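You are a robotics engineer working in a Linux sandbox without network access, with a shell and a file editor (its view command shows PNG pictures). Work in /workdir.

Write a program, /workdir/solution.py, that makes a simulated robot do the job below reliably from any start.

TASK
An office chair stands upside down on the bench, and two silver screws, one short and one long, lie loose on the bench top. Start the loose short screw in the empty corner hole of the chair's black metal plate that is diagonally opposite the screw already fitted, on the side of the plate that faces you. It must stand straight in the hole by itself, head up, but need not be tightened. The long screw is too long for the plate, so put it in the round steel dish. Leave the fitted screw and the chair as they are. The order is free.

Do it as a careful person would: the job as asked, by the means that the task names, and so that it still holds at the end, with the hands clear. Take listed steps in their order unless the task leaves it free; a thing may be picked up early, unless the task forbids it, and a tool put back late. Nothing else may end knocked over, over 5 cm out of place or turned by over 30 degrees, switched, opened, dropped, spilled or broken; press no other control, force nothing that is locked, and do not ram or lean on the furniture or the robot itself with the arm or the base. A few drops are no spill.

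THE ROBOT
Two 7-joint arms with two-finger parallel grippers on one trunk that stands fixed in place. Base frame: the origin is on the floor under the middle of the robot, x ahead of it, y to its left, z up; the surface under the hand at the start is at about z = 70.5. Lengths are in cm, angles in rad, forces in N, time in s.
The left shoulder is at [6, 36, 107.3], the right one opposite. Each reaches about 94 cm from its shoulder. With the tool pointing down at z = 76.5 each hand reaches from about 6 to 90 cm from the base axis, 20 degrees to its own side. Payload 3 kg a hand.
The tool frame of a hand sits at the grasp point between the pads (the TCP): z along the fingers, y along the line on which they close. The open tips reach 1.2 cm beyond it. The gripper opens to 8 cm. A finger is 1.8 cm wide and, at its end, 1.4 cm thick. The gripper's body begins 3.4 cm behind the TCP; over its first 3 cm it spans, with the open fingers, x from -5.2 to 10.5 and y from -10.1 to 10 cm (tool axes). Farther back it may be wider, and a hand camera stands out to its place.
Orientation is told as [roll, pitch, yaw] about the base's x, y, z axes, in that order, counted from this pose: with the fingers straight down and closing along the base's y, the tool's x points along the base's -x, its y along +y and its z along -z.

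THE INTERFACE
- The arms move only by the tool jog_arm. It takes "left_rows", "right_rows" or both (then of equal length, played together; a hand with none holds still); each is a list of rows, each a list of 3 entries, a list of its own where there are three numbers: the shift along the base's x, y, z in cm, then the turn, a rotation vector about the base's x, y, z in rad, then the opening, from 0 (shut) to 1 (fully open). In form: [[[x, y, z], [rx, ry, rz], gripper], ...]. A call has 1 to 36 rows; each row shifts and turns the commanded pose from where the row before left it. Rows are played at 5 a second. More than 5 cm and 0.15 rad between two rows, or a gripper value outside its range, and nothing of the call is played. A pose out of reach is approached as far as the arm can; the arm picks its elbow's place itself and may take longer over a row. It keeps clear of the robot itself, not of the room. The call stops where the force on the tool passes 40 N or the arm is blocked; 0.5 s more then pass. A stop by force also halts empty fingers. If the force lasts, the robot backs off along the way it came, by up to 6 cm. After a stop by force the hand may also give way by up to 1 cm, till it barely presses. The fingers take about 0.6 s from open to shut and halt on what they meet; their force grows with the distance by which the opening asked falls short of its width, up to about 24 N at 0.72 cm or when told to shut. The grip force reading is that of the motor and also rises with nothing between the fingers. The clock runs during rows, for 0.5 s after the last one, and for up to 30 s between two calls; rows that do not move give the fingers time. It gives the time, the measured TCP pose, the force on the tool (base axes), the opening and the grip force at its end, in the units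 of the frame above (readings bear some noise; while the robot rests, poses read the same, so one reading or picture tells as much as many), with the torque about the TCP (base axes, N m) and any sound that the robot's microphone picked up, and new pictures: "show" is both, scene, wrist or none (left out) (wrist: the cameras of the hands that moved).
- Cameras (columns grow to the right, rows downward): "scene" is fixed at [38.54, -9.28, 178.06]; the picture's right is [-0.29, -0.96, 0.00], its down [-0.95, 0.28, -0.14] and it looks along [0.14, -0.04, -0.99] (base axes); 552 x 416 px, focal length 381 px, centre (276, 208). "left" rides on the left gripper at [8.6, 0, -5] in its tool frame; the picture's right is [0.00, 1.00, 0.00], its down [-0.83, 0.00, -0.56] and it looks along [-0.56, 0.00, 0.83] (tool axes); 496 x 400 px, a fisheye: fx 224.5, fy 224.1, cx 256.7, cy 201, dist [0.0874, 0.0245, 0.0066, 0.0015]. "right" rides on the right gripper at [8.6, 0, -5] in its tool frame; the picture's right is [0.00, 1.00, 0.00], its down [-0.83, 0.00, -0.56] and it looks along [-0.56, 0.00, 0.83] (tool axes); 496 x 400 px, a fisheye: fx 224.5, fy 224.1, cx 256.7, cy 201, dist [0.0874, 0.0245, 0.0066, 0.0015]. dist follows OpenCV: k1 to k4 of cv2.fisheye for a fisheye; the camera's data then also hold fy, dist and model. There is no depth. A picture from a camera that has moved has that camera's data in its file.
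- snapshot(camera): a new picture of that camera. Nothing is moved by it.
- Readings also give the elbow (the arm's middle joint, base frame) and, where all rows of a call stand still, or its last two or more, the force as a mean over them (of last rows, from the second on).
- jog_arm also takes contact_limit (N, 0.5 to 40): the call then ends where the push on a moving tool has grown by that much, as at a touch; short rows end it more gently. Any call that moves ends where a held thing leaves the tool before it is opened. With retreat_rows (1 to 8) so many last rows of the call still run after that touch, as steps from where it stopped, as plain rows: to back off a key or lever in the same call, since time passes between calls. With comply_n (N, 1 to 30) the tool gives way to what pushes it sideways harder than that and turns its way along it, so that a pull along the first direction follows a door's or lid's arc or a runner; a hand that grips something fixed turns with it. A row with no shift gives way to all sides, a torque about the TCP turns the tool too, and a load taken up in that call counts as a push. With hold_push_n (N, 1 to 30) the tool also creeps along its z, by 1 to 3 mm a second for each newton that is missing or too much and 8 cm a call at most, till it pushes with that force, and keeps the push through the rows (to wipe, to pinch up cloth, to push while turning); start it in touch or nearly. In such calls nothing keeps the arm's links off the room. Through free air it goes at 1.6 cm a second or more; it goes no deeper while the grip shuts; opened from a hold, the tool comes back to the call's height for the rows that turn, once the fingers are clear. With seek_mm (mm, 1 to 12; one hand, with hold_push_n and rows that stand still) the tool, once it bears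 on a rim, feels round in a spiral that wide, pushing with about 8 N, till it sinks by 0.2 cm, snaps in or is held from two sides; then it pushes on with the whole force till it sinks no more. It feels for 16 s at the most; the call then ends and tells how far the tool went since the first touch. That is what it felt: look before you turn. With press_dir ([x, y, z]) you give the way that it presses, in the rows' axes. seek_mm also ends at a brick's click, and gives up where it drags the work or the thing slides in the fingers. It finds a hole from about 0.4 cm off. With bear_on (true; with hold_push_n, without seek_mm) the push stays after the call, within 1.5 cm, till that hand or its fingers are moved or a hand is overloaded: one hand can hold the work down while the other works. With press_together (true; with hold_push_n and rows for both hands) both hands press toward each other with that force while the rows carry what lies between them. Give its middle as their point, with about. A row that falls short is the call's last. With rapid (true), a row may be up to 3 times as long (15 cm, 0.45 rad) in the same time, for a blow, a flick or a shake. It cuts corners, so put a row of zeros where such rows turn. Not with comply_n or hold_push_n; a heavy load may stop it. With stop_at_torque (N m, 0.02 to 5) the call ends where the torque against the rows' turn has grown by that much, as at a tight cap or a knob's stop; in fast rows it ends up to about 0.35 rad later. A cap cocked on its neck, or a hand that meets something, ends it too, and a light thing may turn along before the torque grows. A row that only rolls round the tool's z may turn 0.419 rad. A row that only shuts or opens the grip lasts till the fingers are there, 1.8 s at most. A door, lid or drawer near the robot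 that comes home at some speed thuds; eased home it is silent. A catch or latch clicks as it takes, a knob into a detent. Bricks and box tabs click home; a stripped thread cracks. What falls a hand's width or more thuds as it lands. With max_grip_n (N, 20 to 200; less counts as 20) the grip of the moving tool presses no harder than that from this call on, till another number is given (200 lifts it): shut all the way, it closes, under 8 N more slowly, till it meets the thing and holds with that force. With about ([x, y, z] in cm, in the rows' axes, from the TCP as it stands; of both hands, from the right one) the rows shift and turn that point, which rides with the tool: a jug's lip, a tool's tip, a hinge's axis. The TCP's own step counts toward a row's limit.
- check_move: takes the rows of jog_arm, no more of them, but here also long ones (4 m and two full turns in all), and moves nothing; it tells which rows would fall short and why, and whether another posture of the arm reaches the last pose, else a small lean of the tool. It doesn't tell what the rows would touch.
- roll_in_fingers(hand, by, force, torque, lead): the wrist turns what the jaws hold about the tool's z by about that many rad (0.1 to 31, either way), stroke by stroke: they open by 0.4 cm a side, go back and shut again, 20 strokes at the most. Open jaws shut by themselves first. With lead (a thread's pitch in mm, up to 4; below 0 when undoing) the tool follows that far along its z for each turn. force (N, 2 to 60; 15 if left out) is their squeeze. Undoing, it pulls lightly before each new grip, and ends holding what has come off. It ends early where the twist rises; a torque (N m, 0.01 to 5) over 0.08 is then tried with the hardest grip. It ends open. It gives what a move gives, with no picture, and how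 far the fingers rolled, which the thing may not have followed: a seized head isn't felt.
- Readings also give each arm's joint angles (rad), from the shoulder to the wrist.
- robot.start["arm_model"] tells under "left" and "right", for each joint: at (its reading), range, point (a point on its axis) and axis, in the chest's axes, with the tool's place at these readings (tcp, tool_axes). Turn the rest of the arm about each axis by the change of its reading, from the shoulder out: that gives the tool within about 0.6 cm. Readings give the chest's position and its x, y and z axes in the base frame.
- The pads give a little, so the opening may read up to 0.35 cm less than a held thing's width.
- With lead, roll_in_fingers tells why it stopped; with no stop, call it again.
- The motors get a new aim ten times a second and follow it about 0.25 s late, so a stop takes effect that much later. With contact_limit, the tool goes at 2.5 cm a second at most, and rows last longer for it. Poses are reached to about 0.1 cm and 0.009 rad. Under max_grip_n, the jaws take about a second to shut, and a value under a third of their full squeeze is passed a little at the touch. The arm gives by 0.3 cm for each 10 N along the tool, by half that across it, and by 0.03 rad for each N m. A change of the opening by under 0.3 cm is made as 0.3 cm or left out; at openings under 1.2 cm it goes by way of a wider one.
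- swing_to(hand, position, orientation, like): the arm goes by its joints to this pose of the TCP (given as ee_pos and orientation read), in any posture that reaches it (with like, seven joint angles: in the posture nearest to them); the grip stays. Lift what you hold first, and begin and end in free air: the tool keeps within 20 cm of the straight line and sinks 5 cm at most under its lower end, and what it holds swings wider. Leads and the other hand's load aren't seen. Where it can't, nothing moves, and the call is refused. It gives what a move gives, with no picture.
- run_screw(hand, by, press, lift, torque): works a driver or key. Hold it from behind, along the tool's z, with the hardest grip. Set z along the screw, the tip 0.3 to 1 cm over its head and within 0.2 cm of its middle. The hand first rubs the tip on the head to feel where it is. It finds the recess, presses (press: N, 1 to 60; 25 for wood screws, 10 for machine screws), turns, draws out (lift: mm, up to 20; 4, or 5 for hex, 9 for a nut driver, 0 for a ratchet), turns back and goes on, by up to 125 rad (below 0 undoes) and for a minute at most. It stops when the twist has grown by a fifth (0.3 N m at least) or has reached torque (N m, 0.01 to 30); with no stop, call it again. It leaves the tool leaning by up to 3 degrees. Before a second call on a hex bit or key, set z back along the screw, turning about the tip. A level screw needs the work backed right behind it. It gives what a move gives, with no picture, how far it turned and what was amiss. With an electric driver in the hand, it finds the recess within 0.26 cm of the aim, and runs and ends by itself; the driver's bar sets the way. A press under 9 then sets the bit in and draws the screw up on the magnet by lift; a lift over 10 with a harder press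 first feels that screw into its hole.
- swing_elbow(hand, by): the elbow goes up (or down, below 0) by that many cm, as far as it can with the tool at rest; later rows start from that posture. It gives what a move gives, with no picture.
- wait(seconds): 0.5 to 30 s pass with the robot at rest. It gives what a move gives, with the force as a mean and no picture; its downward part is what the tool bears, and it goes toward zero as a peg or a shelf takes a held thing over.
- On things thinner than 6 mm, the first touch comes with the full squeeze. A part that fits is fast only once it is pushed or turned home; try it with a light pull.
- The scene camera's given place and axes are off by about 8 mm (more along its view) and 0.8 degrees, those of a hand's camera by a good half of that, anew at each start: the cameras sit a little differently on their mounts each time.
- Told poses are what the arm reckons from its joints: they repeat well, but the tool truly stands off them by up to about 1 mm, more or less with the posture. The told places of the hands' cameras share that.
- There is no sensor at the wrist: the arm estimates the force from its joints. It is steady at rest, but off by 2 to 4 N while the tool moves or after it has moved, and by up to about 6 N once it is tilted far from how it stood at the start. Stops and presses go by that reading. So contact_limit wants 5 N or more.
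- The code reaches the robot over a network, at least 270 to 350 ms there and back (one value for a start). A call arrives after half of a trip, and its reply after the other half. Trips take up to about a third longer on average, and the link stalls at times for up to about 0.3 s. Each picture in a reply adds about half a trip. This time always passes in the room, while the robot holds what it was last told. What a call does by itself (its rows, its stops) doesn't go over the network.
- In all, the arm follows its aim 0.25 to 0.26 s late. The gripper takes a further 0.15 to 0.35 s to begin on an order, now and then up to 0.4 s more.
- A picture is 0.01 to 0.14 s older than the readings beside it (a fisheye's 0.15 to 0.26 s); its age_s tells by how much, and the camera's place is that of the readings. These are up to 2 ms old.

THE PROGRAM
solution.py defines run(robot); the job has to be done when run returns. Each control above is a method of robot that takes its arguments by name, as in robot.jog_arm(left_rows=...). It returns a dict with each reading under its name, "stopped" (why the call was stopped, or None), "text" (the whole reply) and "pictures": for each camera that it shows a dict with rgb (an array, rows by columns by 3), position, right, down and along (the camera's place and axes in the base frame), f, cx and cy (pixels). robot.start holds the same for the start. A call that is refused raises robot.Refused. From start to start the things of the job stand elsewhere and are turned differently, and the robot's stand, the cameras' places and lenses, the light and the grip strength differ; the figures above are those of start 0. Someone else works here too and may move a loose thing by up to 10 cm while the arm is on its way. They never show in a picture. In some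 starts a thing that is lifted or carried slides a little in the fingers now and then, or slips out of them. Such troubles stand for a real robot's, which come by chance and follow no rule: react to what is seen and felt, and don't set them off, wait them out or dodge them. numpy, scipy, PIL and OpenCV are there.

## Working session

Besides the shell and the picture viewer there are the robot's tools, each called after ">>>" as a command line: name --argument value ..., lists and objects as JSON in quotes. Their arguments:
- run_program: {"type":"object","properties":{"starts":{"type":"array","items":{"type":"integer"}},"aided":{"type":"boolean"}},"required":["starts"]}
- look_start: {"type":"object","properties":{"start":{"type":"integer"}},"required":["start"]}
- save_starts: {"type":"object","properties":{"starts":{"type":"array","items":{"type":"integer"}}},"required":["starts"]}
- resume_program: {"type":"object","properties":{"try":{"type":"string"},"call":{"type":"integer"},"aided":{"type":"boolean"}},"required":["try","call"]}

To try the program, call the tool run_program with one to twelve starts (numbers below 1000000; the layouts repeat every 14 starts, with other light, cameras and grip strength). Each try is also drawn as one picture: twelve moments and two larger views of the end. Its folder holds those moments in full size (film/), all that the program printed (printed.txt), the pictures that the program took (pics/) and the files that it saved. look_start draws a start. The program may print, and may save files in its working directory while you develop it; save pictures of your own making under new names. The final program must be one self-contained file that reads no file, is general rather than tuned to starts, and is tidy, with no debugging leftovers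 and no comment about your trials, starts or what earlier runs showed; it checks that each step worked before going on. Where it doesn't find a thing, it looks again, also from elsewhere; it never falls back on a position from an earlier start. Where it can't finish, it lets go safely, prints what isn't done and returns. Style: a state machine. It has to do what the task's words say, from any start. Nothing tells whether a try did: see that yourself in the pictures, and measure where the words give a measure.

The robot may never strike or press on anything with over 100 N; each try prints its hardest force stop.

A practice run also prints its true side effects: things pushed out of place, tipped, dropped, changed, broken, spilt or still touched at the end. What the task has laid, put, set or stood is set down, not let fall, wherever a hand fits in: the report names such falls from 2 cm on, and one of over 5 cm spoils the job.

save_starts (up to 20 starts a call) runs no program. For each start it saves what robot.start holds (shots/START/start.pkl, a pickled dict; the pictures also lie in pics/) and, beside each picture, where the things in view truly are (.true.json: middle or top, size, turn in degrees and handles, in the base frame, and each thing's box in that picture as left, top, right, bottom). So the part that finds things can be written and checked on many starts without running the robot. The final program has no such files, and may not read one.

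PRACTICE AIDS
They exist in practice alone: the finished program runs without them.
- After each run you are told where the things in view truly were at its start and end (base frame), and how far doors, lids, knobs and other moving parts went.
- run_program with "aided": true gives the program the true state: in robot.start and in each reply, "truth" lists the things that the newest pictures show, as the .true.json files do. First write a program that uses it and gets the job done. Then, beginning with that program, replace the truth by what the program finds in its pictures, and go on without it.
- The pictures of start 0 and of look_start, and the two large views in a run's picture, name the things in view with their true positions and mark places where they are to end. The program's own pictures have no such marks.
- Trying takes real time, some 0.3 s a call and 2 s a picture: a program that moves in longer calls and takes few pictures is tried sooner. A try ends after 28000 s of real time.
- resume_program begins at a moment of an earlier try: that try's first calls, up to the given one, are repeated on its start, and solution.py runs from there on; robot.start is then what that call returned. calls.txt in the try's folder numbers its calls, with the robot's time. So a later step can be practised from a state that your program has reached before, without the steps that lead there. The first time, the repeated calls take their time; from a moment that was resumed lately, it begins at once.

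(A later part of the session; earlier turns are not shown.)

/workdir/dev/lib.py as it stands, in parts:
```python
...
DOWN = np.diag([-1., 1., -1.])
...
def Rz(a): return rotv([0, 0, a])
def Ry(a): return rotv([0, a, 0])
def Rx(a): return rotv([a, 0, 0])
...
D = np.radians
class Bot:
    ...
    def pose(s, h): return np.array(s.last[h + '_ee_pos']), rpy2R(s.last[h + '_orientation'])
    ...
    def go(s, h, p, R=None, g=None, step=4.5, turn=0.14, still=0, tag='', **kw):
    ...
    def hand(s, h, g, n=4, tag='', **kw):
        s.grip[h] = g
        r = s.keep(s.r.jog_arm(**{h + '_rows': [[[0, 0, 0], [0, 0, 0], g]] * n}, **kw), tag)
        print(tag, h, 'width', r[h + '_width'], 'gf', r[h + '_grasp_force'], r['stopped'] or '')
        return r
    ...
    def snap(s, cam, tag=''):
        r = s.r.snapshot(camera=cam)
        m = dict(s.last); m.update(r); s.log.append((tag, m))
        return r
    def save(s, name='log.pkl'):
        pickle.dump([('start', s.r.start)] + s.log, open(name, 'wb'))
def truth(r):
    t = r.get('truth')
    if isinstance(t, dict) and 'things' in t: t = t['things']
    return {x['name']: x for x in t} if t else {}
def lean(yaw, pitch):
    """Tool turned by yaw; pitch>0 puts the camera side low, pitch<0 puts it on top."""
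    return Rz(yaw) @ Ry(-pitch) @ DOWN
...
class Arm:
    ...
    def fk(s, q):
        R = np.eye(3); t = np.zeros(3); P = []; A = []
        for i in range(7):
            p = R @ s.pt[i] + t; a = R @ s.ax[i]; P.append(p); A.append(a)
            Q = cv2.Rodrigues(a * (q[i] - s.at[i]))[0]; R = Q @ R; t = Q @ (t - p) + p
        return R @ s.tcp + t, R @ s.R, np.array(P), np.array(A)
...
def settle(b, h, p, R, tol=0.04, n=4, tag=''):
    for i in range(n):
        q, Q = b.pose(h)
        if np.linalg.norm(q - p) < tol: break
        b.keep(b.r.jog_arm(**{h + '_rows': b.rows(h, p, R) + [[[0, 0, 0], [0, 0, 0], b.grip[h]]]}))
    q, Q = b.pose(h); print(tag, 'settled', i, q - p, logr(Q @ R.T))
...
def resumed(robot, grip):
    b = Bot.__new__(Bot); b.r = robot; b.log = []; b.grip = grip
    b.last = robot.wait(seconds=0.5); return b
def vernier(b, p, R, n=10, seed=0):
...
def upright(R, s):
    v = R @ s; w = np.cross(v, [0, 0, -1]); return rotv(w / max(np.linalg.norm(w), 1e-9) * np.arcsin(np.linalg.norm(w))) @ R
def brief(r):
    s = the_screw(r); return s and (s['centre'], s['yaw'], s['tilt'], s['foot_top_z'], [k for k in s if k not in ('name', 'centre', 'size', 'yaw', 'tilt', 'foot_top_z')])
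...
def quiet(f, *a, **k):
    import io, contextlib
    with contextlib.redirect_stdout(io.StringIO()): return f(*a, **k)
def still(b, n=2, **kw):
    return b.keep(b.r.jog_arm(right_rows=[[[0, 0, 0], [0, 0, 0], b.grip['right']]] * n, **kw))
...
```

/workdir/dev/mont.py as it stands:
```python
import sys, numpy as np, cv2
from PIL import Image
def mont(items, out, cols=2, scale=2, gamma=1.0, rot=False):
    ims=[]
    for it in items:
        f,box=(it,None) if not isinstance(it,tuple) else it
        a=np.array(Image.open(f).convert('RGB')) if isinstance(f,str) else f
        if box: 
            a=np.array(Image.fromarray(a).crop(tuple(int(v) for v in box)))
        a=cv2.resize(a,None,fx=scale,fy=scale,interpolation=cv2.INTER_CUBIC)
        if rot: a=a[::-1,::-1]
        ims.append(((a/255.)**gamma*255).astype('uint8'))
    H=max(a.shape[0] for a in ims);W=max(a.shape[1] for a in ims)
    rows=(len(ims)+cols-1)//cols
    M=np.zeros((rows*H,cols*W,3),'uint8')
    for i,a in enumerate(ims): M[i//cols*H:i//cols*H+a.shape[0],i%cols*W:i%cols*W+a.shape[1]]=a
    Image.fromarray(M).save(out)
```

>>> resume_program --try "runs/015_start2" --call 44 --aided true

```text
start 2: the program ran to its end; ended at 143 s after 37 calls; force stops 0; side effects: screw short is still touched; picture: runs/027_start2/film.png
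truly, at the start (base frame, cm): short screw middle [48.9, -6.4, 71.0], turned -90.0 degrees; near right plate hole top [80.4, -8.9, 78.0], turned -90.0 degrees; long screw middle [48.5, 7.6, 71.0], turned -90.0 degrees; screw dish middle [35.4, -20.5, 71.8], turned 140.0 degrees; castor middle [58.0, -1.4, 116.7], turned -90.0 degrees; stubby screwdriver middle [52.7, -45.9, 72.1], turned 87.0 degrees; gas lift middle [87.9, 2.5, 106.1], slid to -0.0 (shut -10.0, open 0.0); five-star base middle [87.9, 2.5, 112.1], turned to -0.0 degrees (shut 0.0, open 360.0)
truly, at the end (base frame, cm): short screw middle [80.3, -8.8, 79.4], turned 22.0 degrees; near right plate hole top [80.4, -8.9, 78.0], turned -90.0 degrees; long screw middle [48.5, 7.6, 71.0], turned -90.0 degrees; screw dish middle [43.5, -23.6, 71.8], turned 141.0 degrees; tension knob middle [89.5, -4.8, 85.2], turned to 360.0 degrees (shut 0.0, open 1440.0); tilt housing middle [88.0, 1.8, 84.0], turned to -0.0 degrees (shut 0.0, open 12.0); tilt mechanism middle [87.8, 3.1, 80.3], turned -78.0 degrees; chair seat middle [89.4, 4.2, 74.5], turned -90.0 degrees; height lever middle [96.9, 7.0, 84.5], turned to -0.0 degrees (shut 0.0, open 12.0); gas lift middle [87.9, 2.5, 106.1], slid to -0.01 (shut -10.0, open 0.0); red screwdriver middle [83.8, 19.0, 80.0], turned -175.0 degrees; five-star base middle [87.9, 2.5, 112.0], turned to -0.0 degrees (shut 0.0, open 360.0); castor middle [58.0, -1.4, 116.7], turned -90.0 degrees
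truly, parts that move: gas lift slides from -100 (shut) to 0 (open) mm: -0 at the start, -0.1 to -0 on the way, -0.1 at the end; five-star base turns from 0 (shut) to 360 (open) degrees: -0 at the start, -0 to -0 on the way, -0 at the end; tension knob turns from 0 (shut) to 1440 (open) degrees: 360 at the start, 360 to 360 on the way, 360 at the end; tilt housing turns from 0 (shut) to 12 (open) degrees: -0 at the start, -0 to -0 on the way, -0 at the end; height lever turns from 0 (shut) to 12 (open) degrees: -0 at the start, -0 to -0 on the way, -0 at the end
shut ([80.5, -8.9, 79.3], -179.0, 0, [78.0, 80.6], [])
stroke 60 4 [-0.5, -1.0, 5.3] [80.55, -8.91, 80.79] ([80.5, -8.9, 79.3], 122.0, 1, [78.0, 80.6], [])
open ([80.6, -9.1, 79.3], 126.0, 12, [77.8, 80.7], [])
([80.6, -9.1, 79.3], 126.0, 12, [77.8, 80.7], [])
shut ([80.4, -9.1, 79.3], 122.0, 9, [77.9, 80.7], [])
stroke 45 4 [-0.8, -1.3, 3.3] [80.61, -8.88, 80.81] ([80.3, -9.0, 79.3], 75.0, 7, [77.9, 80.7], [])
PULL [(-0.01, 0.1), (0.16, -0.6), (0.39, -2.4)] ([80.3, -9.0, 79.7], 75.0, 7, [78.3, 81.1], [])
stroke 55 4 [6.7, -1.5, 4.4] [80.75, -9.19, 80.62] ([80.4, -9.1, 79.3], 64.0, 9, [77.9, 80.7], [])
stroke 0.1 0 [6.9, -1.7, 4.1] [80.74, -9.2, 80.61] ([80.4, -9.1, 79.3], 63.0, 10, [77.9, 80.7], [])
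stroke 40 4 [3.3, -4.4, 2.8] [80.69, -9.22, 80.59] ([80.3, -9.0, 79.3], 23.0, 4, [77.9, 80.6], [])
PULL [(0.01, 1.3), (0.06, -0.8), (0.34, -1.5)] ([80.2, -8.8, 79.6], 22.0, 10, [78.2, 81.1], [])
```

```bash
cd /workdir; cat > dev/exp15.py <<'EOF'
def run(robot):
    b = resumed(robot, {'left': 1, 'right': 0.35})
    H = np.array([80.5, -8.84, 78.0]); g = np.array([0, 0, 0.55]); p = H + [0, 0, 2.85]; head = p - [0, 0, 0.55]
    def to(yaw, dl=0):
        R = Rz(D(yaw)) @ Rx(D(dl)) @ DOWN; q = head - R @ g; quiet(b.go, 'right', q, R, contact_limit=15, turn=0.05); quiet(settle, b, 'right', q, R)
        r = still(b, 3, show='wrist'); print('to', yaw, dl, r['right_wrist_force'], r['right_width'], b.pose('right')[0] - q, brief(r))
    def shut(): print('shut', brief(quiet(b.hand, 'right', 0, 5, show='wrist')))
    try:
        to(24); shut()
        for d in (4, 8, 12, 16, 20, 25, 12, 0, -8, -16): to(24, d)
    finally:
        b.save()
EOF
cat dev/lib.py dev/exp15.py > solution.py
python3 - <<'EOF'
import pickle,json,glob,numpy as np
s=pickle.load(open('shots/0/start.pkl','rb'))
print(np.array(s['arm_model']['right']['range']).T); print(np.array(s['arm_model']['left']['range']).T)
seen={}
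for f in glob.glob('shots/0/**/*.true.json',recursive=True):
    t=json.load(open(f)); t=t['things'] if isinstance(t,dict) else t
    for x in t: seen[x['name']]=x
for k,x in seen.items(): print({a:b for a,b in x.items() if a!='box'})
EOF
```

```text
[[-2.86234 -1.72788 -2.86234  0.10472 -2.86234 -0.57596 -3.64774]
 [ 2.86234  1.72788  2.86234  3.03687  2.86234  3.12414  2.07694]]
[[-2.86234 -1.72788 -2.86234  0.10472 -2.86234 -0.57596 -3.64774]
 [ 2.86234  1.72788  2.86234  3.03687  2.86234  3.12414  2.07694]]
{'name': 'short screw', 'centre': [53.9, 3.6, 71.0], 'size': [1.3, 1.3, 2.6], 'yaw': -90.0, 'tilt': 81, 'foot_top_z': [70.0, 72.0]}
{'name': 'near right plate hole', 'top': [85.5, 1.1, 78.0], 'size': [0.7, 0.7], 'yaw': -90.0}
{'name': 'long screw', 'centre': [53.5, 17.6, 71.0], 'size': [1.3, 1.3, 3.4], 'yaw': -90.0, 'tilt': 84, 'foot_top_z': [70.0, 72.0]}
{'name': 'screw dish', 'centre': [36.5, -28.1, 71.8], 'size': [13.8, 13.8, 2.6], 'yaw': 105.0, 'tilt': 0, 'foot_top_z': [70.5, 73.1]}
{'name': 'castor', 'centre': [63.0, 8.6, 116.7], 'size': [5.4, 4.6, 8.1], 'yaw': -90.0, 'tilt': 0, 'foot_top_z': [112.6, 120.7]}
{'name': 'castor socket', 'centre': [85.7, -16.7, 113.5], 'moves': 'turns', 'axis': [0.0, 0.0, 1.0], 'pivot': [85.7, -16.7, 114.6], 'now': 0.0, 'shut_open': [0.0, 360.0]}
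{'name': 'gas lift', 'centre': [92.9, 12.5, 106.1], 'moves': 'slides', 'axis': [0.0, 0.0, 1.0], 'now': -0.0, 'shut_open': [-10.0, 0.0]}
{'name': 'stubby screwdriver', 'centre': [57.7, -35.9, 72.1], 'size': [3.1, 3.1, 9.8], 'yaw': 87.0, 'tilt': 90, 'foot_top_z': [70.5, 73.6]}
{'name': 'five-star base', 'centre': [92.9, 12.5, 112.1], 'moves': 'turns', 'axis': [0.0, 0.0, 1.0], 'pivot': [92.9, 12.5, 108.6], 'now': -0.0, 'shut_open': [0.0, 360.0]}
{'name': 'tilt housing', 'centre': [93.1, 11.8, 84.0], 'moves': 'turns', 'axis': [-0.98, -0.21, 0.0], 'pivot': [93.2, 11.2, 80.6], 'now': -0.0, 'shut_open': [0.0, 12.0]}
{'name': 'red screwdriver', 'centre': [88.8, 29.0, 80.0], 'size': [3.0, 3.0, 21.5], 'yaw': -175.0, 'tilt': 90, 'foot_top_z': [78.5, 81.5]}
{'name': 'tilt mechanism', 'centre': [92.8, 13.1, 80.3], 'size': [22.7, 21.6, 3.5], 'yaw': -78.0, 'tilt': 0, 'foot_top_z': [78.5, 82.0]}
{'name': 'tension knob', 'centre': [94.5, 5.2, 85.2], 'handles': [[94.5, 4.9, 86.4]], 'moves': 'turns', 'axis': [-0.05, 0.22, -0.97], 'pivot': [94.3, 6.2, 80.7], 'now': 360.0, 'shut_open': [0.0, 1440.0]}
{'name': 'chair seat', 'centre': [94.4, 14.2, 74.5], 'size': [51.8, 50.2, 8.0], 'yaw': -90.0, 'tilt': 0, 'foot_top_z': [70.5, 78.5]}
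{'name': 'lint roller', 'centre': [68.5, -62.1, 73.1], 'size': [21.8, 2.8, 2.8], 'yaw': -86.0, 'tilt': 0, 'foot_top_z': [71.7, 74.5], 'handles': [[68.1, -56.4, 73.1]]}
```

>>> resume_program --try "runs/015_start2" --call 44 --aided true

```text
start 2: the program ran to its end; ended at 164 s after 59 calls; force stops 0; side effects: mechanism is still touched; screw short is still touched; picture: runs/028_start2/film.png
truly, at the start (base frame, cm): short screw middle [48.9, -6.4, 71.0], turned -90.0 degrees; near right plate hole top [80.4, -8.9, 78.0], turned -90.0 degrees; long screw middle [48.5, 7.6, 71.0], turned -90.0 degrees; screw dish middle [35.4, -20.5, 71.8], turned 140.0 degrees; castor middle [58.0, -1.4, 116.7], turned -90.0 degrees; stubby screwdriver middle [52.7, -45.9, 72.1], turned 87.0 degrees; gas lift middle [87.9, 2.5, 106.1], slid to -0.0 (shut -10.0, open 0.0); five-star base middle [87.9, 2.5, 112.1], turned to -0.0 degrees (shut 0.0, open 360.0)
truly, at the end (base frame, cm): short screw middle [80.5, -8.9, 79.5], turned -177.0 degrees; near right plate hole top [80.4, -8.9, 78.0], turned -90.0 degrees; long screw middle [48.5, 7.6, 71.0], turned -90.0 degrees; screw dish middle [43.5, -23.6, 71.8], turned 141.0 degrees; tension knob middle [89.5, -4.8, 85.2], turned to 360.0 degrees (shut 0.0, open 1440.0); tilt housing middle [88.1, 1.8, 84.0], turned to -0.0 degrees (shut 0.0, open 12.0); tilt mechanism middle [87.8, 3.1, 80.3], turned -78.0 degrees; chair seat middle [89.4, 4.2, 74.5], turned -90.0 degrees; gas lift middle [87.9, 2.5, 106.1], slid to -0.02 (shut -10.0, open 0.0); red screwdriver middle [83.8, 19.0, 80.0], turned -175.0 degrees; five-star base middle [87.9, 2.5, 112.0], turned to -0.0 degrees (shut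 0.0, open 360.0); castor middle [58.0, -1.4, 116.7], turned -90.0 degrees
truly, parts that move: gas lift slides from -100 (shut) to 0 (open) mm: -0 at the start, -0.2 to -0 on the way, -0.2 at the end; five-star base turns from 0 (shut) to 360 (open) degrees: -0 at the start, -0 to -0 on the way, -0 at the end; tension knob turns from 0 (shut) to 1440 (open) degrees: 360 at the start, 360 to 360 on the way, 360 at the end; tilt housing turns from 0 (shut) to 12 (open) degrees: -0 at the start, -0 to -0 on the way, -0 at the end; height lever turns from 0 (shut) to 12 (open) degrees: -0 at the start, -0 to -0 on the way, -0 at the end
to 24 0 [0.2, 0.0, 0.1] 2.85 [-0.01  0.    0.03] ([80.5, -8.8, 79.3], -178.0, 1, [78.0, 80.6], [])
shut ([80.5, -8.8, 79.3], -179.0, 1, [78.0, 80.6], [])
to 24 4 [1.2, -4.8, -0.1] 1.14 [ 0.024 -0.015  0.001] ([80.5, -8.8, 79.3], -179.0, 3, [78.0, 80.6], [])
to 24 8 [-1.0, 6.4, 2.0] 1.12 [-0.001  0.01  -0.015] ([80.5, -8.9, 79.4], -178.0, 5, [78.1, 80.8], [])
to 24 12 [-0.6, 0.1, 1.1] 1.12 [ 0.083  0.034 -0.008] ([80.6, -8.8, 79.4], -178.0, 4, [78.1, 80.7], [])
to 24 16 [0.3, -2.4, -0.1] 1.1 [ 0.028 -0.012  0.011] ([80.5, -8.8, 79.5], -178.0, 4, [78.1, 80.8], [])
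to 24 20 [1.5, -1.5, 0.9] 1.1 [-0.007  0.032  0.003] ([80.5, -8.8, 79.5], -177.0, 3, [78.2, 80.8], [])
to 24 25 [4.6, -8.4, 0.3] 1.1 [-0.025 -0.068 -0.048] ([80.5, -8.9, 79.4], -177.0, 5, [78.1, 80.8], [])
to 24 12 [-2.8, 5.4, 2.5] 1.1 [-0.027  0.104  0.012] ([80.5, -8.8, 79.5], -177.0, 6, [78.1, 80.9], [])
to 24 0 [1.8, -1.8, 0.5] 1.15 [-0.04 -0.02  0.04] ([80.4, -8.8, 79.4], -176.0, 3, [78.1, 80.7], [])
to 24 -8 [-3.0, 2.6, 0.8] 1.14 [ 0.021 -0.07   0.075] ([80.5, -8.9, 79.4], -176.0, 4, [78.1, 80.8], [])
to 24 -16 [1.3, -1.7, 3.9] 1.1 [ 0.012 -0.118  0.021] ([80.5, -8.9, 79.5], -177.0, 2, [78.2, 80.8], [])
```

```bash
cd /workdir; cat > dev/reach.py <<'EOF'
import sys; sys.path.insert(0,'dev')
from lib import *
s=pickle.load(open('shots/0/start.pkl','rb')); A=Arm(s,'right')
q0=A.at.copy(); t,Q,P,Ax=A.fk(q0)
def inter(i,j,P,Ax):
    M=np.column_stack([Ax[i],-Ax[j]]); x=np.linalg.lstsq(M,P[j]-P[i],rcond=None)[0]; return P[i]+Ax[i]*x[0]
S=inter(0,1,P,Ax); W=inter(4,5,P,Ax)
print('S',S,'W in tool',Q.T@(W-t),'q7',q0[6])
best=0
for q4 in np.arange(0.1,1.0,0.05):
    q=q0.copy();q[3]=q4;t_,Q_,P_,A_=A.fk(q); print(round(q4,2),round(np.linalg.norm(inter(4,5,P_,A_)-S),2),end=' | ')
q7s=np.linspace(A.lo[6]+.06,A.hi[6]-.06,200); Wt=[]
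for q7 in q7s:
    q=q0.copy();q[6]=q7;t_,Q_,P_,A_=A.fk(q); Wt.append(Q_.T@(inter(4,5,P_,A_)-t_))
Wt=np.array(Wt)
def dist(head,R,g):
    p=head-R@g; d=np.linalg.norm(p+Wt@R.T-S,axis=1); return d.min(),q7s[d.argmin()]
print()
for hole in [(85.5,1.1),(80.5,6.1),(85.4,-8.9),(80.5,1.1),(80.4,-3.9),(80.4,-8.9)]:
    head=np.array([*hole,80.25]); a0=np.degrees(np.arctan2(hole[1]+36,hole[0]-6))
    print(hole,'a0 %.0f'%a0)
    for name,L,g in (('B',30,[-.3,0,.9]),('B',36,[-.3,0,.9]),('T',50,[.3,0,.9])):
        for dl in (0,5,10):
            out=[]
            for lim in (71.0,71.6):
                ok=[]
                for a in range(-60,110):
                    def RR(d): return Rz(D(a))@Rx(D(d))@Ry(-D(L))@DOWN if name=='B' else Rz(D(a+180))@Rx(D(d))@Ry(D(L))@DOWN
                    r=[dist(head,RR(d),np.array(g)) for d in (-dl,dl)]
                    if name=='T':
                        m=q7s<0; r=[(np.linalg.norm(head-RR(d)@np.array(g)+Wt[m]@RR(d).T-S,axis=1).min(),0) for d in (-dl,dl)]
                    if min(r)[0]<lim: ok.append(a)
                out.append((ok[0],ok[-1],len(ok)-1))
            print('  ',name,L,'dl',dl,out)
EOF
python3 dev/reach.py; grep -h "TURN" runs/012_start0/printed.txt | cut -c1-220 | tail -8
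```

```text
S [  5.993 -36.001 107.29 ] W in tool [  8.79   -0.407 -20.696] q7 0.04608
0.1 70.73 | 0.15 71.03 | 0.2 71.29 | 0.25 71.51 | 0.3 71.68 | 0.35 71.8 | 0.4 71.89 | 0.45 71.92 | 0.5 71.92 | 0.55 71.87 | 0.6 71.77 | 0.65 71.63 | 0.7 71.44 | 0.75 71.21 | 0.8 70.94 | 0.85 70.62 | 0.9 70.26 | 0.95 69.86 | 
(85.5, 1.1) a0 25
   B 30 dl 0 [(1, 49, 48), (-8, 58, 66)]
   B 30 dl 5 [(-8, 58, 66), (-16, 66, 82)]
   B 30 dl 10 [(-19, 69, 88), (-26, 76, 102)]
   B 36 dl 0 [(-11, 61, 72), (-16, 66, 82)]
   B 36 dl 5 [(-18, 68, 86), (-23, 73, 96)]
   B 36 dl 10 [(-25, 75, 100), (-30, 80, 110)]
   T 50 dl 0 [(-21, 59, 80), (-24, 62, 86)]
   T 50 dl 5 [(-25, 61, 86), (-28, 64, 92)]
   T 50 dl 10 [(-29, 62, 91), (-32, 65, 97)]
(80.5, 6.1) a0 29
   B 30 dl 0 [(-18, 77, 95), (-23, 81, 104)]
   B 30 dl 5 [(-26, 85, 111), (-31, 90, 121)]
   B 30 dl 10 [(-35, 94, 129), (-40, 99, 139)]
   B 36 dl 0 [(-23, 82, 105), (-27, 85, 112)]
   B 36 dl 5 [(-30, 88, 118), (-33, 92, 125)]
   B 36 dl 10 [(-36, 95, 131), (-40, 99, 139)]
   T 50 dl 0 [(-27, 73, 100), (-30, 75, 105)]
   T 50 dl 5 [(-32, 74, 106), (-34, 76, 110)]
   T 50 dl 10 [(-36, 76, 112), (-38, 78, 116)]
(85.4, -8.9) a0 19
   B 30 dl 0 [(-40, 78, 118), (-44, 82, 126)]
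   B 30 dl 5 [(-49, 87, 136), (-53, 90, 143)]
   B 30 dl 10 [(-57, 95, 152), (-60, 99, 159)]
   B 36 dl 0 [(-43, 81, 124), (-46, 84, 130)]
   B 36 dl 5 [(-50, 88, 138), (-53, 91, 144)]
   B 36 dl 10 [(-57, 94, 151), (-60, 97, 157)]
   T 50 dl 0 [(-45, 68, 113), (-48, 70, 118)]
   T 50 dl 5 [(-49, 69, 118), (-52, 71, 123)]
   T 50 dl 10 [(-53, 71, 124), (-56, 73, 129)]
(80.5, 1.1) a0 26
   B 30 dl 0 [(-37, 90, 127), (-41, 94, 135)]
   B 30 dl 5 [(-46, 99, 145), (-49, 102, 151)]
   B 30 dl 10 [(-54, 107, 161), (-57, 109, 166)]
   B 36 dl 0 [(-39, 92, 131), (-42, 95, 137)]
   B 36 dl 5 [(-46, 99, 145), (-49, 102, 151)]
   B 36 dl 10 [(-52, 105, 157), (-55, 108, 163)]
   T 50 dl 0 [(-40, 77, 117), (-43, 79, 122)]
   T 50 dl 5 [(-44, 79, 123), (-47, 81, 128)]
   T 50 dl 10 [(-48, 80, 128), (-51, 82, 133)]
(80.4, -3.9) a0 23
   B 30 dl 0 [(-53, 100, 153), (-56, 103, 159)]
   B 30 dl 5 [(-60, 108, 168), (-60, 109, 169)]
   B 30 dl 10 [(-60, 109, 169), (-60, 109, 169)]
   B 36 dl 0 [(-53, 100, 153), (-56, 103, 159)]
   B 36 dl 5 [(-60, 106, 166), (-60, 109, 169)]
   B 36 dl 10 [(-60, 109, 169), (-60, 109, 169)]
   T 50 dl 0 [(-52, 81, 133), (-54, 83, 137)]
   T 50 dl 5 [(-56, 82, 138), (-58, 84, 142)]
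   T 50 dl 10 [(-60, 84, 144), (-60, 86, 146)]
(80.4, -8.9) a0 20
   B 30 dl 0 [(-60, 106, 166), (-60, 109, 169)]
   B 30 dl 5 [(-60, 109, 169), (-60, 109, 169)]
   B 30 dl 10 [(-60, 109, 169), (-60, 109, 169)]
   B 36 dl 0 [(-60, 105, 165), (-60, 108, 168)]
   B 36 dl 5 [(-60, 109, 169), (-60, 109, 169)]
   B 36 dl 10 [(-60, 109, 169), (-60, 109, 169)]
   T 50 dl 0 [(-60, 83, 143), (-60, 84, 144)]
   T 50 dl 5 [(-60, 84, 144), (-60, 86, 146)]
   T 50 dl 10 [(-60, 85, 145), (-60, 87, 147)]
TURN 28 az 54.7 pivot [85.481  1.067 78.076] F [0.4, -2.4, -0.9] [0.21, -0.05, 0.18] q [-0.155, 1.646, 1.157, 0.942, -1.012, 0.389, -3.566] ([85.4, 1.0, 79.3], -147.0, 2, [78.0, 80.6], []) None None
TURN 0 az 54.7 pivot [85.648  1.058 78.009] F [-0.3, -1.4, 11.0] [0.13, -0.12, 0.26] q [-0.15, 1.655, 1.164, 0.927, -1.005, 0.393, -3.59] ([85.5, 1.0, 79.3], -146.0, 3, [78.0, 80.6], []) None None
TURN -21 az 33.8 pivot [85.731  1.031 77.966] F [2.0, -2.9, 9.6] [0.05, -0.13, 0.21] q [-0.003, 1.454, 0.714, 0.937, -1.225, 0.18, -2.704] ([85.6, 1.0, 79.3], -166.0, 4, [77.9, 80.6], []) None None
TURN -21 az 12.7 pivot [85.721  0.978 77.966] F [0.8, -4.2, 10.0] [-0.03, -0.3, 0.13] q [0.201, 1.309, 0.353, 0.927, -1.428, 0.281, -1.883] ([85.5, 1.0, 79.3], 173.0, 4, [77.9, 80.6], []) None None
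TURN -21 az -8.2 pivot [85.7    1.126 77.876] F [3.1, -1.3, 10.7] [0.0, -0.06, 0.11] q [0.333, 1.306, 0.279, 0.86, -1.388, 0.595, -1.571] ([85.5, 1.1, 79.3], 152.0, 4, [77.9, 80.6], []) None None
TURN -21 az -23.7 pivot [85.644  1.176 77.806] F [-0.1, -0.4, 10.6] [0.0, -0.17, 0.21] q [0.464, 1.536, 0.295, 0.426, -1.234, 0.911, -1.604] ([85.5, 1.1, 79.3], 135.0, 6, [77.9, 80.6], []) None None
TURN 0 az -23.6 pivot [85.557  1.216 77.8  ] F [1.2, 0.3, 3.6] [0.09, -0.17, 0.2] q [0.452, 1.494, 0.293, 0.496, -1.244, 0.901, -1.576] ([85.5, 1.2, 79.3], 134.0, 6, [77.9, 80.6], []) None None
TURN 0 az -23.9 pivot [85.581  1.19  77.802] F [0.3, 0.8, 9.1] [0.01, -0.12, 0.15] q [0.466, 1.532, 0.286, 0.429, -1.222, 0.913, -1.602] ([85.5, 1.1, 79.3], 134.0, 5, [77.9, 80.6], []) None None
```

```bash
cd /workdir; ls runs/008_start0/pics | head -50 | tr '\n' ' '; ls runs/012_start0/film runs/028_start2/film; ls runs/00[2-7]_start0/pics | tr '\n' ' '
```

```text
034_right.json 034_right.png 036_right.json 036_right.png 037_right.json 037_right.png 038_right.json 038_right.png 040_right.json 040_right.png 041_right.json 041_right.png 042_right.json 042_right.png 043_right.json 043_right.png 045_right.json 045_right.png 046_right.json 046_right.png 047_right.json 047_right.png 048_right.json 048_right.png 050_right.json 050_right.png 057_right.json 057_right.png 062_right.json 062_right.png 067_right.json 067_right.png 075_right.json 075_right.png 079_right.json 079_right.png 083_right.json 083_right.png 088_right.json 088_right.png 095_right.json 095_right.png 102_right.json 102_right.png 109_right.json 109_right.png runs/012_start0/film:
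00_134s.png
01_134s.png
02_142s.png
03_142s.png
04_142s.png
05_152s.png
06_152s.png
07_160s.png
08_160s.png
09_160s.png
10_160s.png
11_160s.png

runs/028_start2/film:
00_85s.png
01_85s.png
02_91s.png
03_103s.png
04_109s.png
05_116s.png
06_122s.png
07_129s.png
08_136s.png
09_152s.png
10_161s.png
11_164s.png
runs/002_start0/pics: 000_left.json 000_left.png 000_right.json 000_right.png 000_scene.json 000_scene.png 005_right.json 005_right.png 007_right.json 007_right.png 008_left.json 008_left.png 011_right.json 011_right.png 012_scene.json 012_scene.png 014_right.json 014_right.png 018_right.json 018_right.png  runs/003_start0/pics: 000_left.json 000_left.png 000_right.json 000_right.png 000_scene.json 000_scene.png 005_right.json 005_right.png 007_right.json 007_right.png 009_right.json 009_right.png 015_right.json 015_right.png 017_right.json 017_right.png 020_right.json 020_right.png 022_right.json 022_right.png 023_scene.json 023_scene.png  runs/004_start0/pics: 000_left.json 000_left.png 000_right.json 000_right.png 000_scene.json 000_scene.png  runs/005_start0/pics: 000_left.json 000_left.png 000_right.json 000_right.png 000_scene.json 000_scene.png 005_right.json 005_right.png 006_right.json 006_right.png 007_right.json 007_right.png 008_right.json 008_right.png 010_right.json 010_right.png 011_right.json 011_right.png 012_right.json 012_right.png 013_right.json 013_right.png 015_right.json 015_right.png 016_right.json 016_right.png 017_right.json 017_right.png 018_right.json 018_right.png 020_right.json 020_right.png 021_right.json 021_right.png  runs/006_start0/pics: 000_left.json 000_left.png 000_right.json 000_right.png 000_scene.json 000_scene.png 012_right.json 012_right.png 015_right.json 015_right.png 017_right.json 017_right.png 024_right.json 024_right.png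 028_left.json 028_left.png 032_right.json 032_right.png  runs/007_start0/pics: 033_right.json 033_right.png 041_right.json 041_right.png 042_right.json 042_right.png 044_right.json 044_right.png 045_right.json 045_right.png 046_right.json 046_right.png 048_right.json 048_right.png 049_right.json 049_right.png 050_right.json 050_right.png 
```

View /workdir/runs/012_start0/film.png

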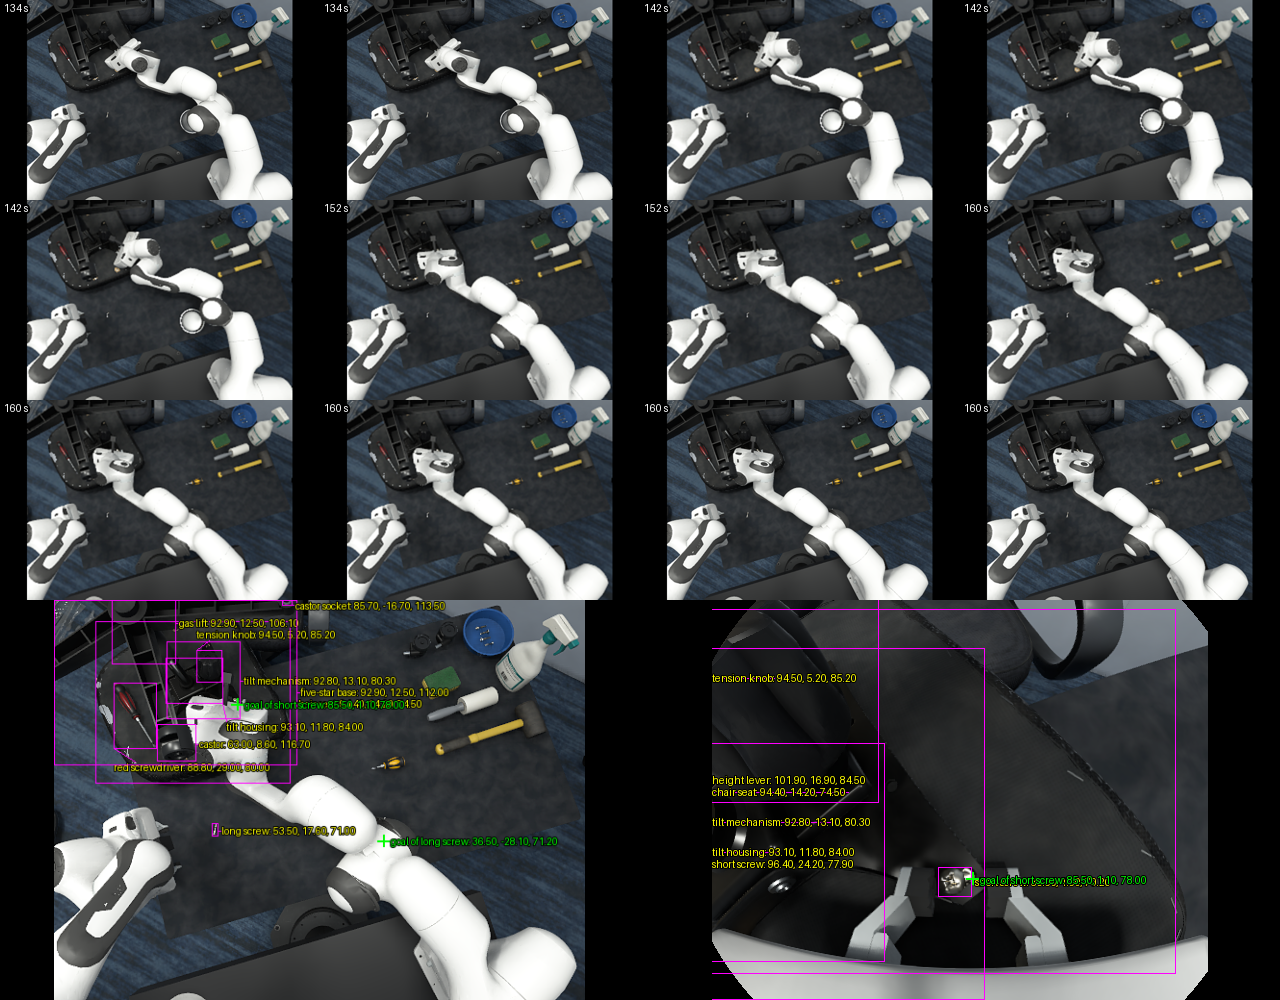

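```bash
cd /workdir; python3 - <<'EOF'
import sys,json; sys.path.insert(0,'dev')
from mont import mont
fs=['runs/002_start0/pics/011_right.png','runs/002_start0/pics/014_right.png','runs/002_start0/pics/018_right.png','runs/003_start0/pics/020_right.png','runs/003_start0/pics/022_right.png','runs/006_start0/pics/028_left.png']
for f in fs:
    j=json.load(open(f[:-3]+'json')); print(f,j['position'],j['along'])
mont(fs,'pics/m.png',cols=3,scale=1.2,gamma=0.55)
EOF
```

```text
runs/002_start0/pics/011_right.png [41.96, -13.39, 88.71] [-0.0019, 0.9947, -0.1025]
runs/002_start0/pics/014_right.png [41.97, -13.4, 88.71] [-0.0018, 0.9947, -0.1025]
runs/002_start0/pics/018_right.png [41.97, -13.4, 88.71] [-0.0018, 0.9947, -0.1025]
runs/003_start0/pics/020_right.png [83.5, 0.03, 91.36] [0.2881, 0.1404, -0.9472]
runs/003_start0/pics/022_right.png [86.41, 1.73, 91.35] [0.2971, 0.1311, -0.9458]
runs/006_start0/pics/028_left.png [58.19, 19.95, 86.16] [0.0793, -0.9305, -0.3577]
```

View /workdir/pics/m.png

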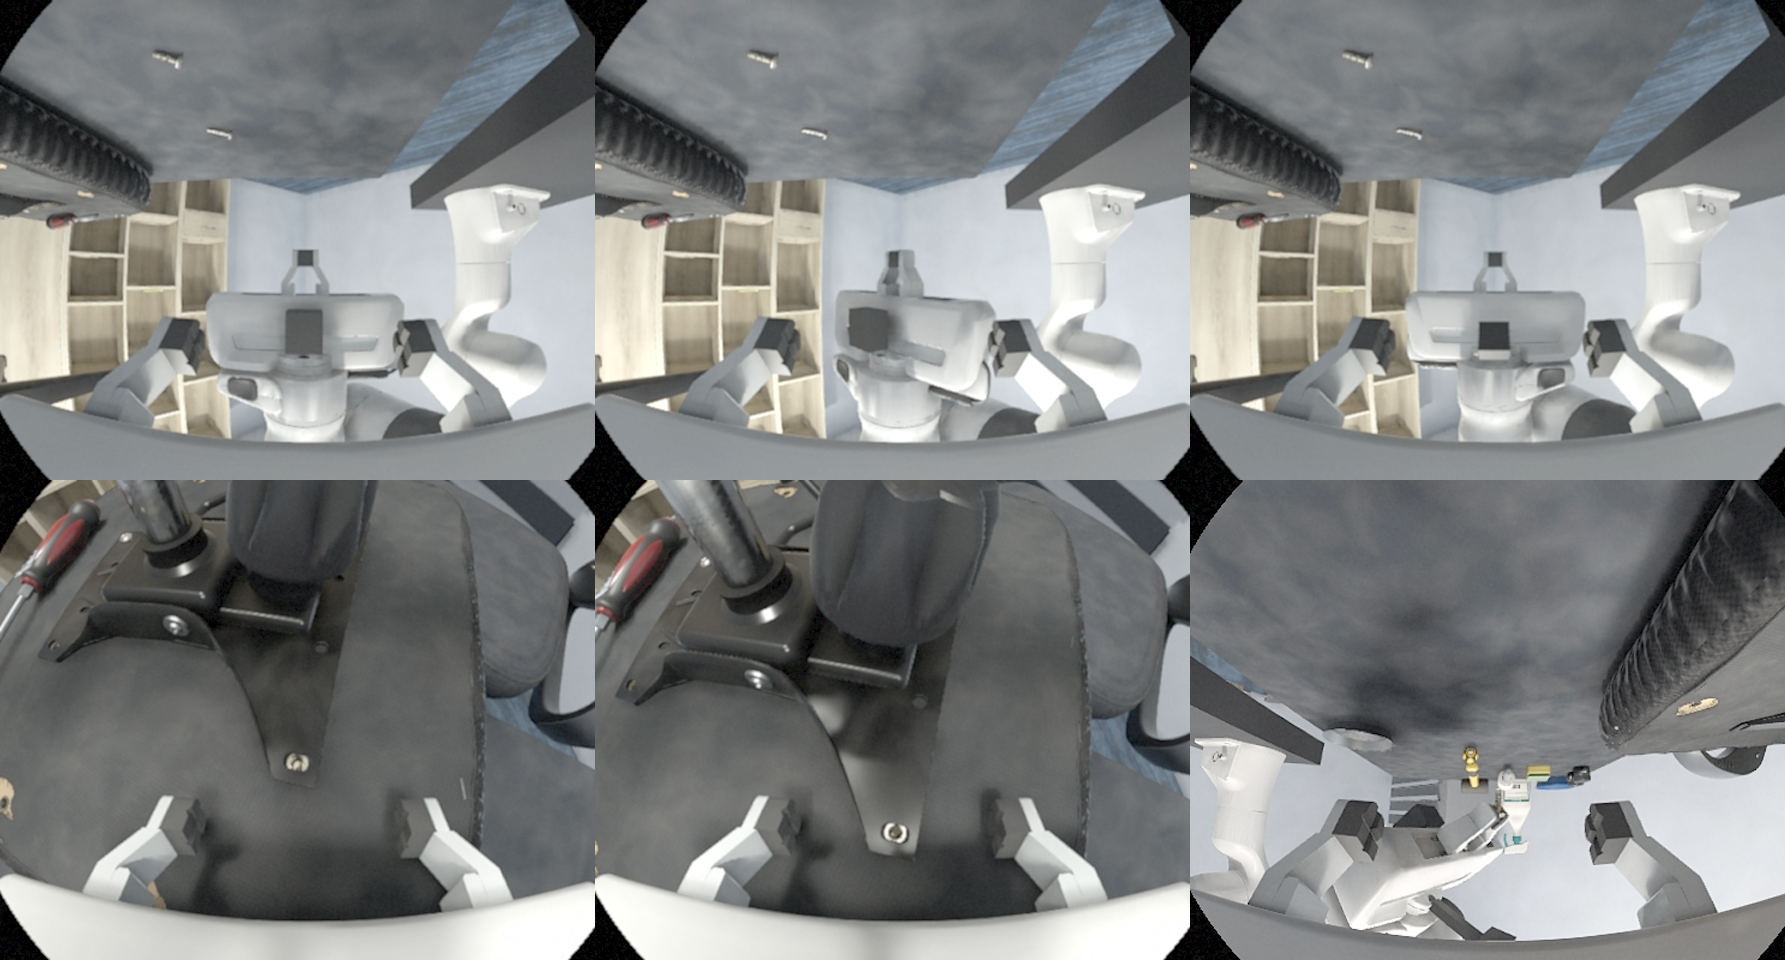

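```bash
cd /workdir; cat >> dev/lib.py <<'EOF'
def aided_pick_B(b, T, L=45, g=(-0.33, 0, 0.92)):
    S = np.array(T['short screw']['centre'])
    quiet(b.go, 'left', [40, 40, 92], DOWN)
    yaw = D(-31); head = S - 0.95 * np.array([np.cos(yaw), np.sin(yaw), 0]); head[2] = 71.15
    R = lean(yaw + np.pi, D(-L)); p = head - R @ np.array(g)
    quiet(b.go, 'right', [48, -20, 88], lean(D(70), 0), g=0.4)
    quiet(b.go, 'right', p + [0, 0, 8], lean(yaw + np.pi, 0))
    b.go('right', p + [0, 0, 3], R, tag='R', show='wrist', still=1)
    b.go('right', p, R, tag='R', step=1, still=1, contact_limit=8); settle(b, 'right', p, R)
    b.snap('right')
    b.hand('right', 0, 6, show='wrist')
    b.go('right', p + [0, 0, 6], R, tag='lift', step=1, show='wrist', still=1)
def upright0(R, s):
    R = upright(R, s); y = R[:, 1]; return Rz(np.pi / 2 - np.arctan2(y[1], y[0])) @ R
def hang(R0, az, dl=0): return Rz(D(az)) @ Rx(D(dl)) @ R0
EOF
cat > dev/exp16.py <<'EOF'
def run(robot):
    b = Bot(robot); T = truth(robot.start)
    try:
        H = np.array(T['near right plate hole']['top'])
        aided_pick_B(b, T)
        R = lean(D(40), D(36))
        b.go('right', [55, -10, 86], lean(D(60), D(10)), tag='R')
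        b.go('right', H + [-20, -10, 9], R, tag='R')
        P = H + [-4, -3, 8.5]
        b.go('right', P, R, tag='R', show='wrist', still=1)
        c, s = vernier(b, P, R, 10)
        R0 = upright0(R, s); tip = c + 1.3 * s; print('R0', R0.tolist(), 'c', c.tolist(), 's', s.tolist())
        R = hang(R0, 40)
        for dz in (5, 3, 1.2):
            b.go('right', H + [0, 0, dz] - R @ tip, R, still=1, show='wrist', tag='hover', contact_limit=8)
    finally:
        b.save()
EOF
cat dev/lib.py dev/exp16.py > solution.py
```

```text
(no output)
```

>>> run_program --starts '[0]' --aided true

```text
start 0: the program ran to its end; ended at 46 s after 24 calls; force stops 0; side effects: screw short is still touched; picture: runs/029_start0/film.png
truly, at the start (base frame, cm): short screw middle [53.9, 3.6, 71.0], turned -90.0 degrees; near right plate hole top [85.5, 1.1, 78.0], turned -90.0 degrees; long screw middle [53.5, 17.6, 71.0], turned -90.0 degrees; screw dish middle [36.5, -28.1, 71.8], turned 105.0 degrees; castor middle [63.0, 8.6, 116.7], turned -90.0 degrees; castor socket middle [85.7, -16.7, 113.5], turned to 0.0 degrees (shut 0.0, open 360.0); gas lift middle [92.9, 12.5, 106.1], slid to -0.0 (shut -10.0, open 0.0); stubby screwdriver middle [57.7, -35.9, 72.1], turned 87.0 degrees; five-star base middle [92.9, 12.5, 112.1], turned to -0.0 degrees (shut 0.0, open 360.0); tilt housing middle [93.1, 11.8, 84.0], turned to -0.0 degrees (shut 0.0, open 12.0); red screwdriver middle [88.8, 29.0, 80.0], turned -175.0 degrees; tilt mechanism middle [92.8, 13.1, 80.3], turned -78.0 degrees; tension knob middle [94.5, 5.2, 85.2], turned to 360.0 degrees (shut 0.0, open 1440.0); chair seat middle [94.4, 14.2, 74.5], turned -90.0 degrees; lint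 roller middle [68.5, -62.1, 73.1], turned -86.0 degrees
truly, at the end (base frame, cm): short screw middle [85.5, 1.1, 80.5], turned -158.0 degrees; near right plate hole top [85.5, 1.1, 78.0], turned -90.0 degrees; long screw middle [53.5, 17.6, 71.0], turned -90.0 degrees; screw dish middle [36.5, -28.1, 71.8], turned 105.0 degrees; tension knob middle [94.5, 5.2, 85.2], turned to 360.0 degrees (shut 0.0, open 1440.0); tilt housing middle [93.1, 11.8, 84.0], turned to -0.0 degrees (shut 0.0, open 12.0); tilt mechanism middle [92.8, 13.1, 80.3], turned -78.0 degrees; chair seat middle [94.4, 14.2, 74.5], turned -90.0 degrees; height lever middle [101.9, 16.9, 84.5], turned to -0.0 degrees (shut 0.0, open 12.0); gas lift middle [92.9, 12.5, 106.1], slid to -0.0 (shut -10.0, open 0.0); red screwdriver middle [88.8, 29.0, 80.0], turned -175.0 degrees; five-star base middle [92.9, 12.5, 112.1], turned to -0.0 degrees (shut 0.0, open 360.0); castor socket middle [85.7, -16.7, 113.5], turned to 0.0 degrees (shut 0.0, open 360.0); castor middle [63.0, 8.6, 116.7], turned -90.0 degrees
truly, parts that move: castor socket turns from 0 (shut) to 360 (open) degrees: 0 at the start, 0 to 0 on the way, 0 at the end; gas lift slides from -100 (shut) to 0 (open) mm: -0 at the start, -0 to -0 on the way, -0 at the end; five-star base turns from 0 (shut) to 360 (open) degrees: -0 at the start, -0 to -0 on the way, -0 at the end; tilt housing turns from 0 (shut) to 12 (open) degrees: -0 at the start, -0 to -0 on the way, -0 at the end; tension knob turns from 0 (shut) to 1440 (open) degrees: 360 at the start, 360 to 360 on the way, 360 at the end; height lever turns from 0 (shut) to 12 (open) degrees: -0 at the start, -0 to -0 on the way, -0 at the end
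R right at [52.73  4.28 75.01] err [ 0.   -0.02 -0.02] rerr 0.006 F [-0.6, -0.9, -0.8] w 3.2 q [1.002, 0.782, -0.168, 1.874, -1.141, 0.733, -0.742] 
R right at [52.73  4.27 72.04] err [ 0.   -0.03  0.01] rerr 0.007 F [0.7, -1.2, -0.5] w 3.2 q [1.005, 0.859, -0.171, 1.827, -1.154, 0.726, -0.7] 
 settled 0 [ 0.002 -0.034  0.006] [-0.002 -0.003 -0.006]
 right width 1.16 gf 24.1 
lift right at [52.7   4.3  78.04] err [-0.03 -0.    0.01] rerr 0.005 F [-1.1, -0.4, -0.4] w 1.16 q [1.021, 0.71, -0.183, 1.915, -1.117, 0.749, -0.78] 
R right at [ 55.07 -10.    86.  ] err [0.07 0.   0.  ] rerr 0.006 F [0.7, -1.0, -1.1] w 1.16 q [0.295, 0.328, 0.18, 2.307, 0.124, 0.368, -0.7] 
R right at [65.51 -8.89 87.1 ] err [0.01 0.01 0.1 ] rerr 0.006 F [0.8, -2.7, -0.7] w 1.16 q [-0.033, 0.581, 0.52, 2.168, 0.4, -0.159, -0.791] 
R right at [81.47 -1.89 86.34] err [-0.03  0.01 -0.16] rerr 0.005 F [1.0, -1.8, -1.2] w 1.16 q [0.344, 0.951, 0.122, 1.375, 0.347, 0.23, -0.627] 
vernier centre [ 0.295 -0.048  1.797] [0.036 0.023 0.035] axis [ 0.514 -0.029  0.857] theta -30.92958610401565 side -1.6701827356074155 res [-0.192 -0.066  0.204 -0.323 -0.133  0.319 -0.089 -0.278 -0.09   0.085]
R0 [[-0.8577996115098921, 5.859453260266167e-17, 0.5139842667762095], [0.014980616127792149, 0.9995751633586991, 0.025001478693498707], [-0.5137659074266308, 0.02914605970675521, -0.8574351868040293]] c [0.2950536409262632, -0.04762348231314812, 1.7970456809675501] s [0.5137659074266308, -0.029146059706755184, 0.8574351868040293]
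hover right at [84.98  0.75 85.97] err [-0.01  0.08 -0.02] rerr 0.004 F [1.5, -2.9, -0.8] w 1.16 q [0.347, 1.159, 0.134, 0.962, 0.134, 0.522, -0.424] 
hover right at [85.    0.64 84.  ] err [ 0.01 -0.03  0.01] rerr 0.006 F [0.5, -2.0, 0.4] w 1.16 q [0.344, 1.204, 0.141, 0.925, 0.136, 0.52, -0.431] 
hover right at [84.94  0.66 82.16] err [-0.05 -0.01 -0.03] rerr 0.003 F [-1.0, -1.7, -0.7] w 1.16 q [0.347, 1.244, 0.14, 0.902, 0.133, 0.497, -0.435]
```

```bash
cd /workdir; ls runs/029_start0/pics | grep png | tr '\n' ' '; tail -5 runs/029_start0/calls.txt; python3 - <<'EOF'
import sys,json,glob; sys.path.insert(0,'dev')
from mont import mont
fs=sorted(glob.glob('runs/029_start0/pics/*right.png'))
fs=fs[1:5]+fs[-3:]+[fs[5]]
mont([(f,(106,90,406,390)) for f in fs],'pics/m.png',cols=4,scale=1.5,gamma=0.7)
EOF
```

```text
000_left.png 000_right.png 000_scene.png 005_right.png 007_right.png 008_right.png 010_right.png 014_right.png 015_right.png 017_right.png 018_right.png 019_right.png 020_right.png 022_right.png 023_right.png 024_right.png 025_right.png 027_right.png 028_right.png 029_right.png 031_right.png 20 37.4 s jog_arm
21 38.8 s jog_arm
22 41.6 s jog_arm
23 43.5 s jog_arm
24 45.4 s jog_arm
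```

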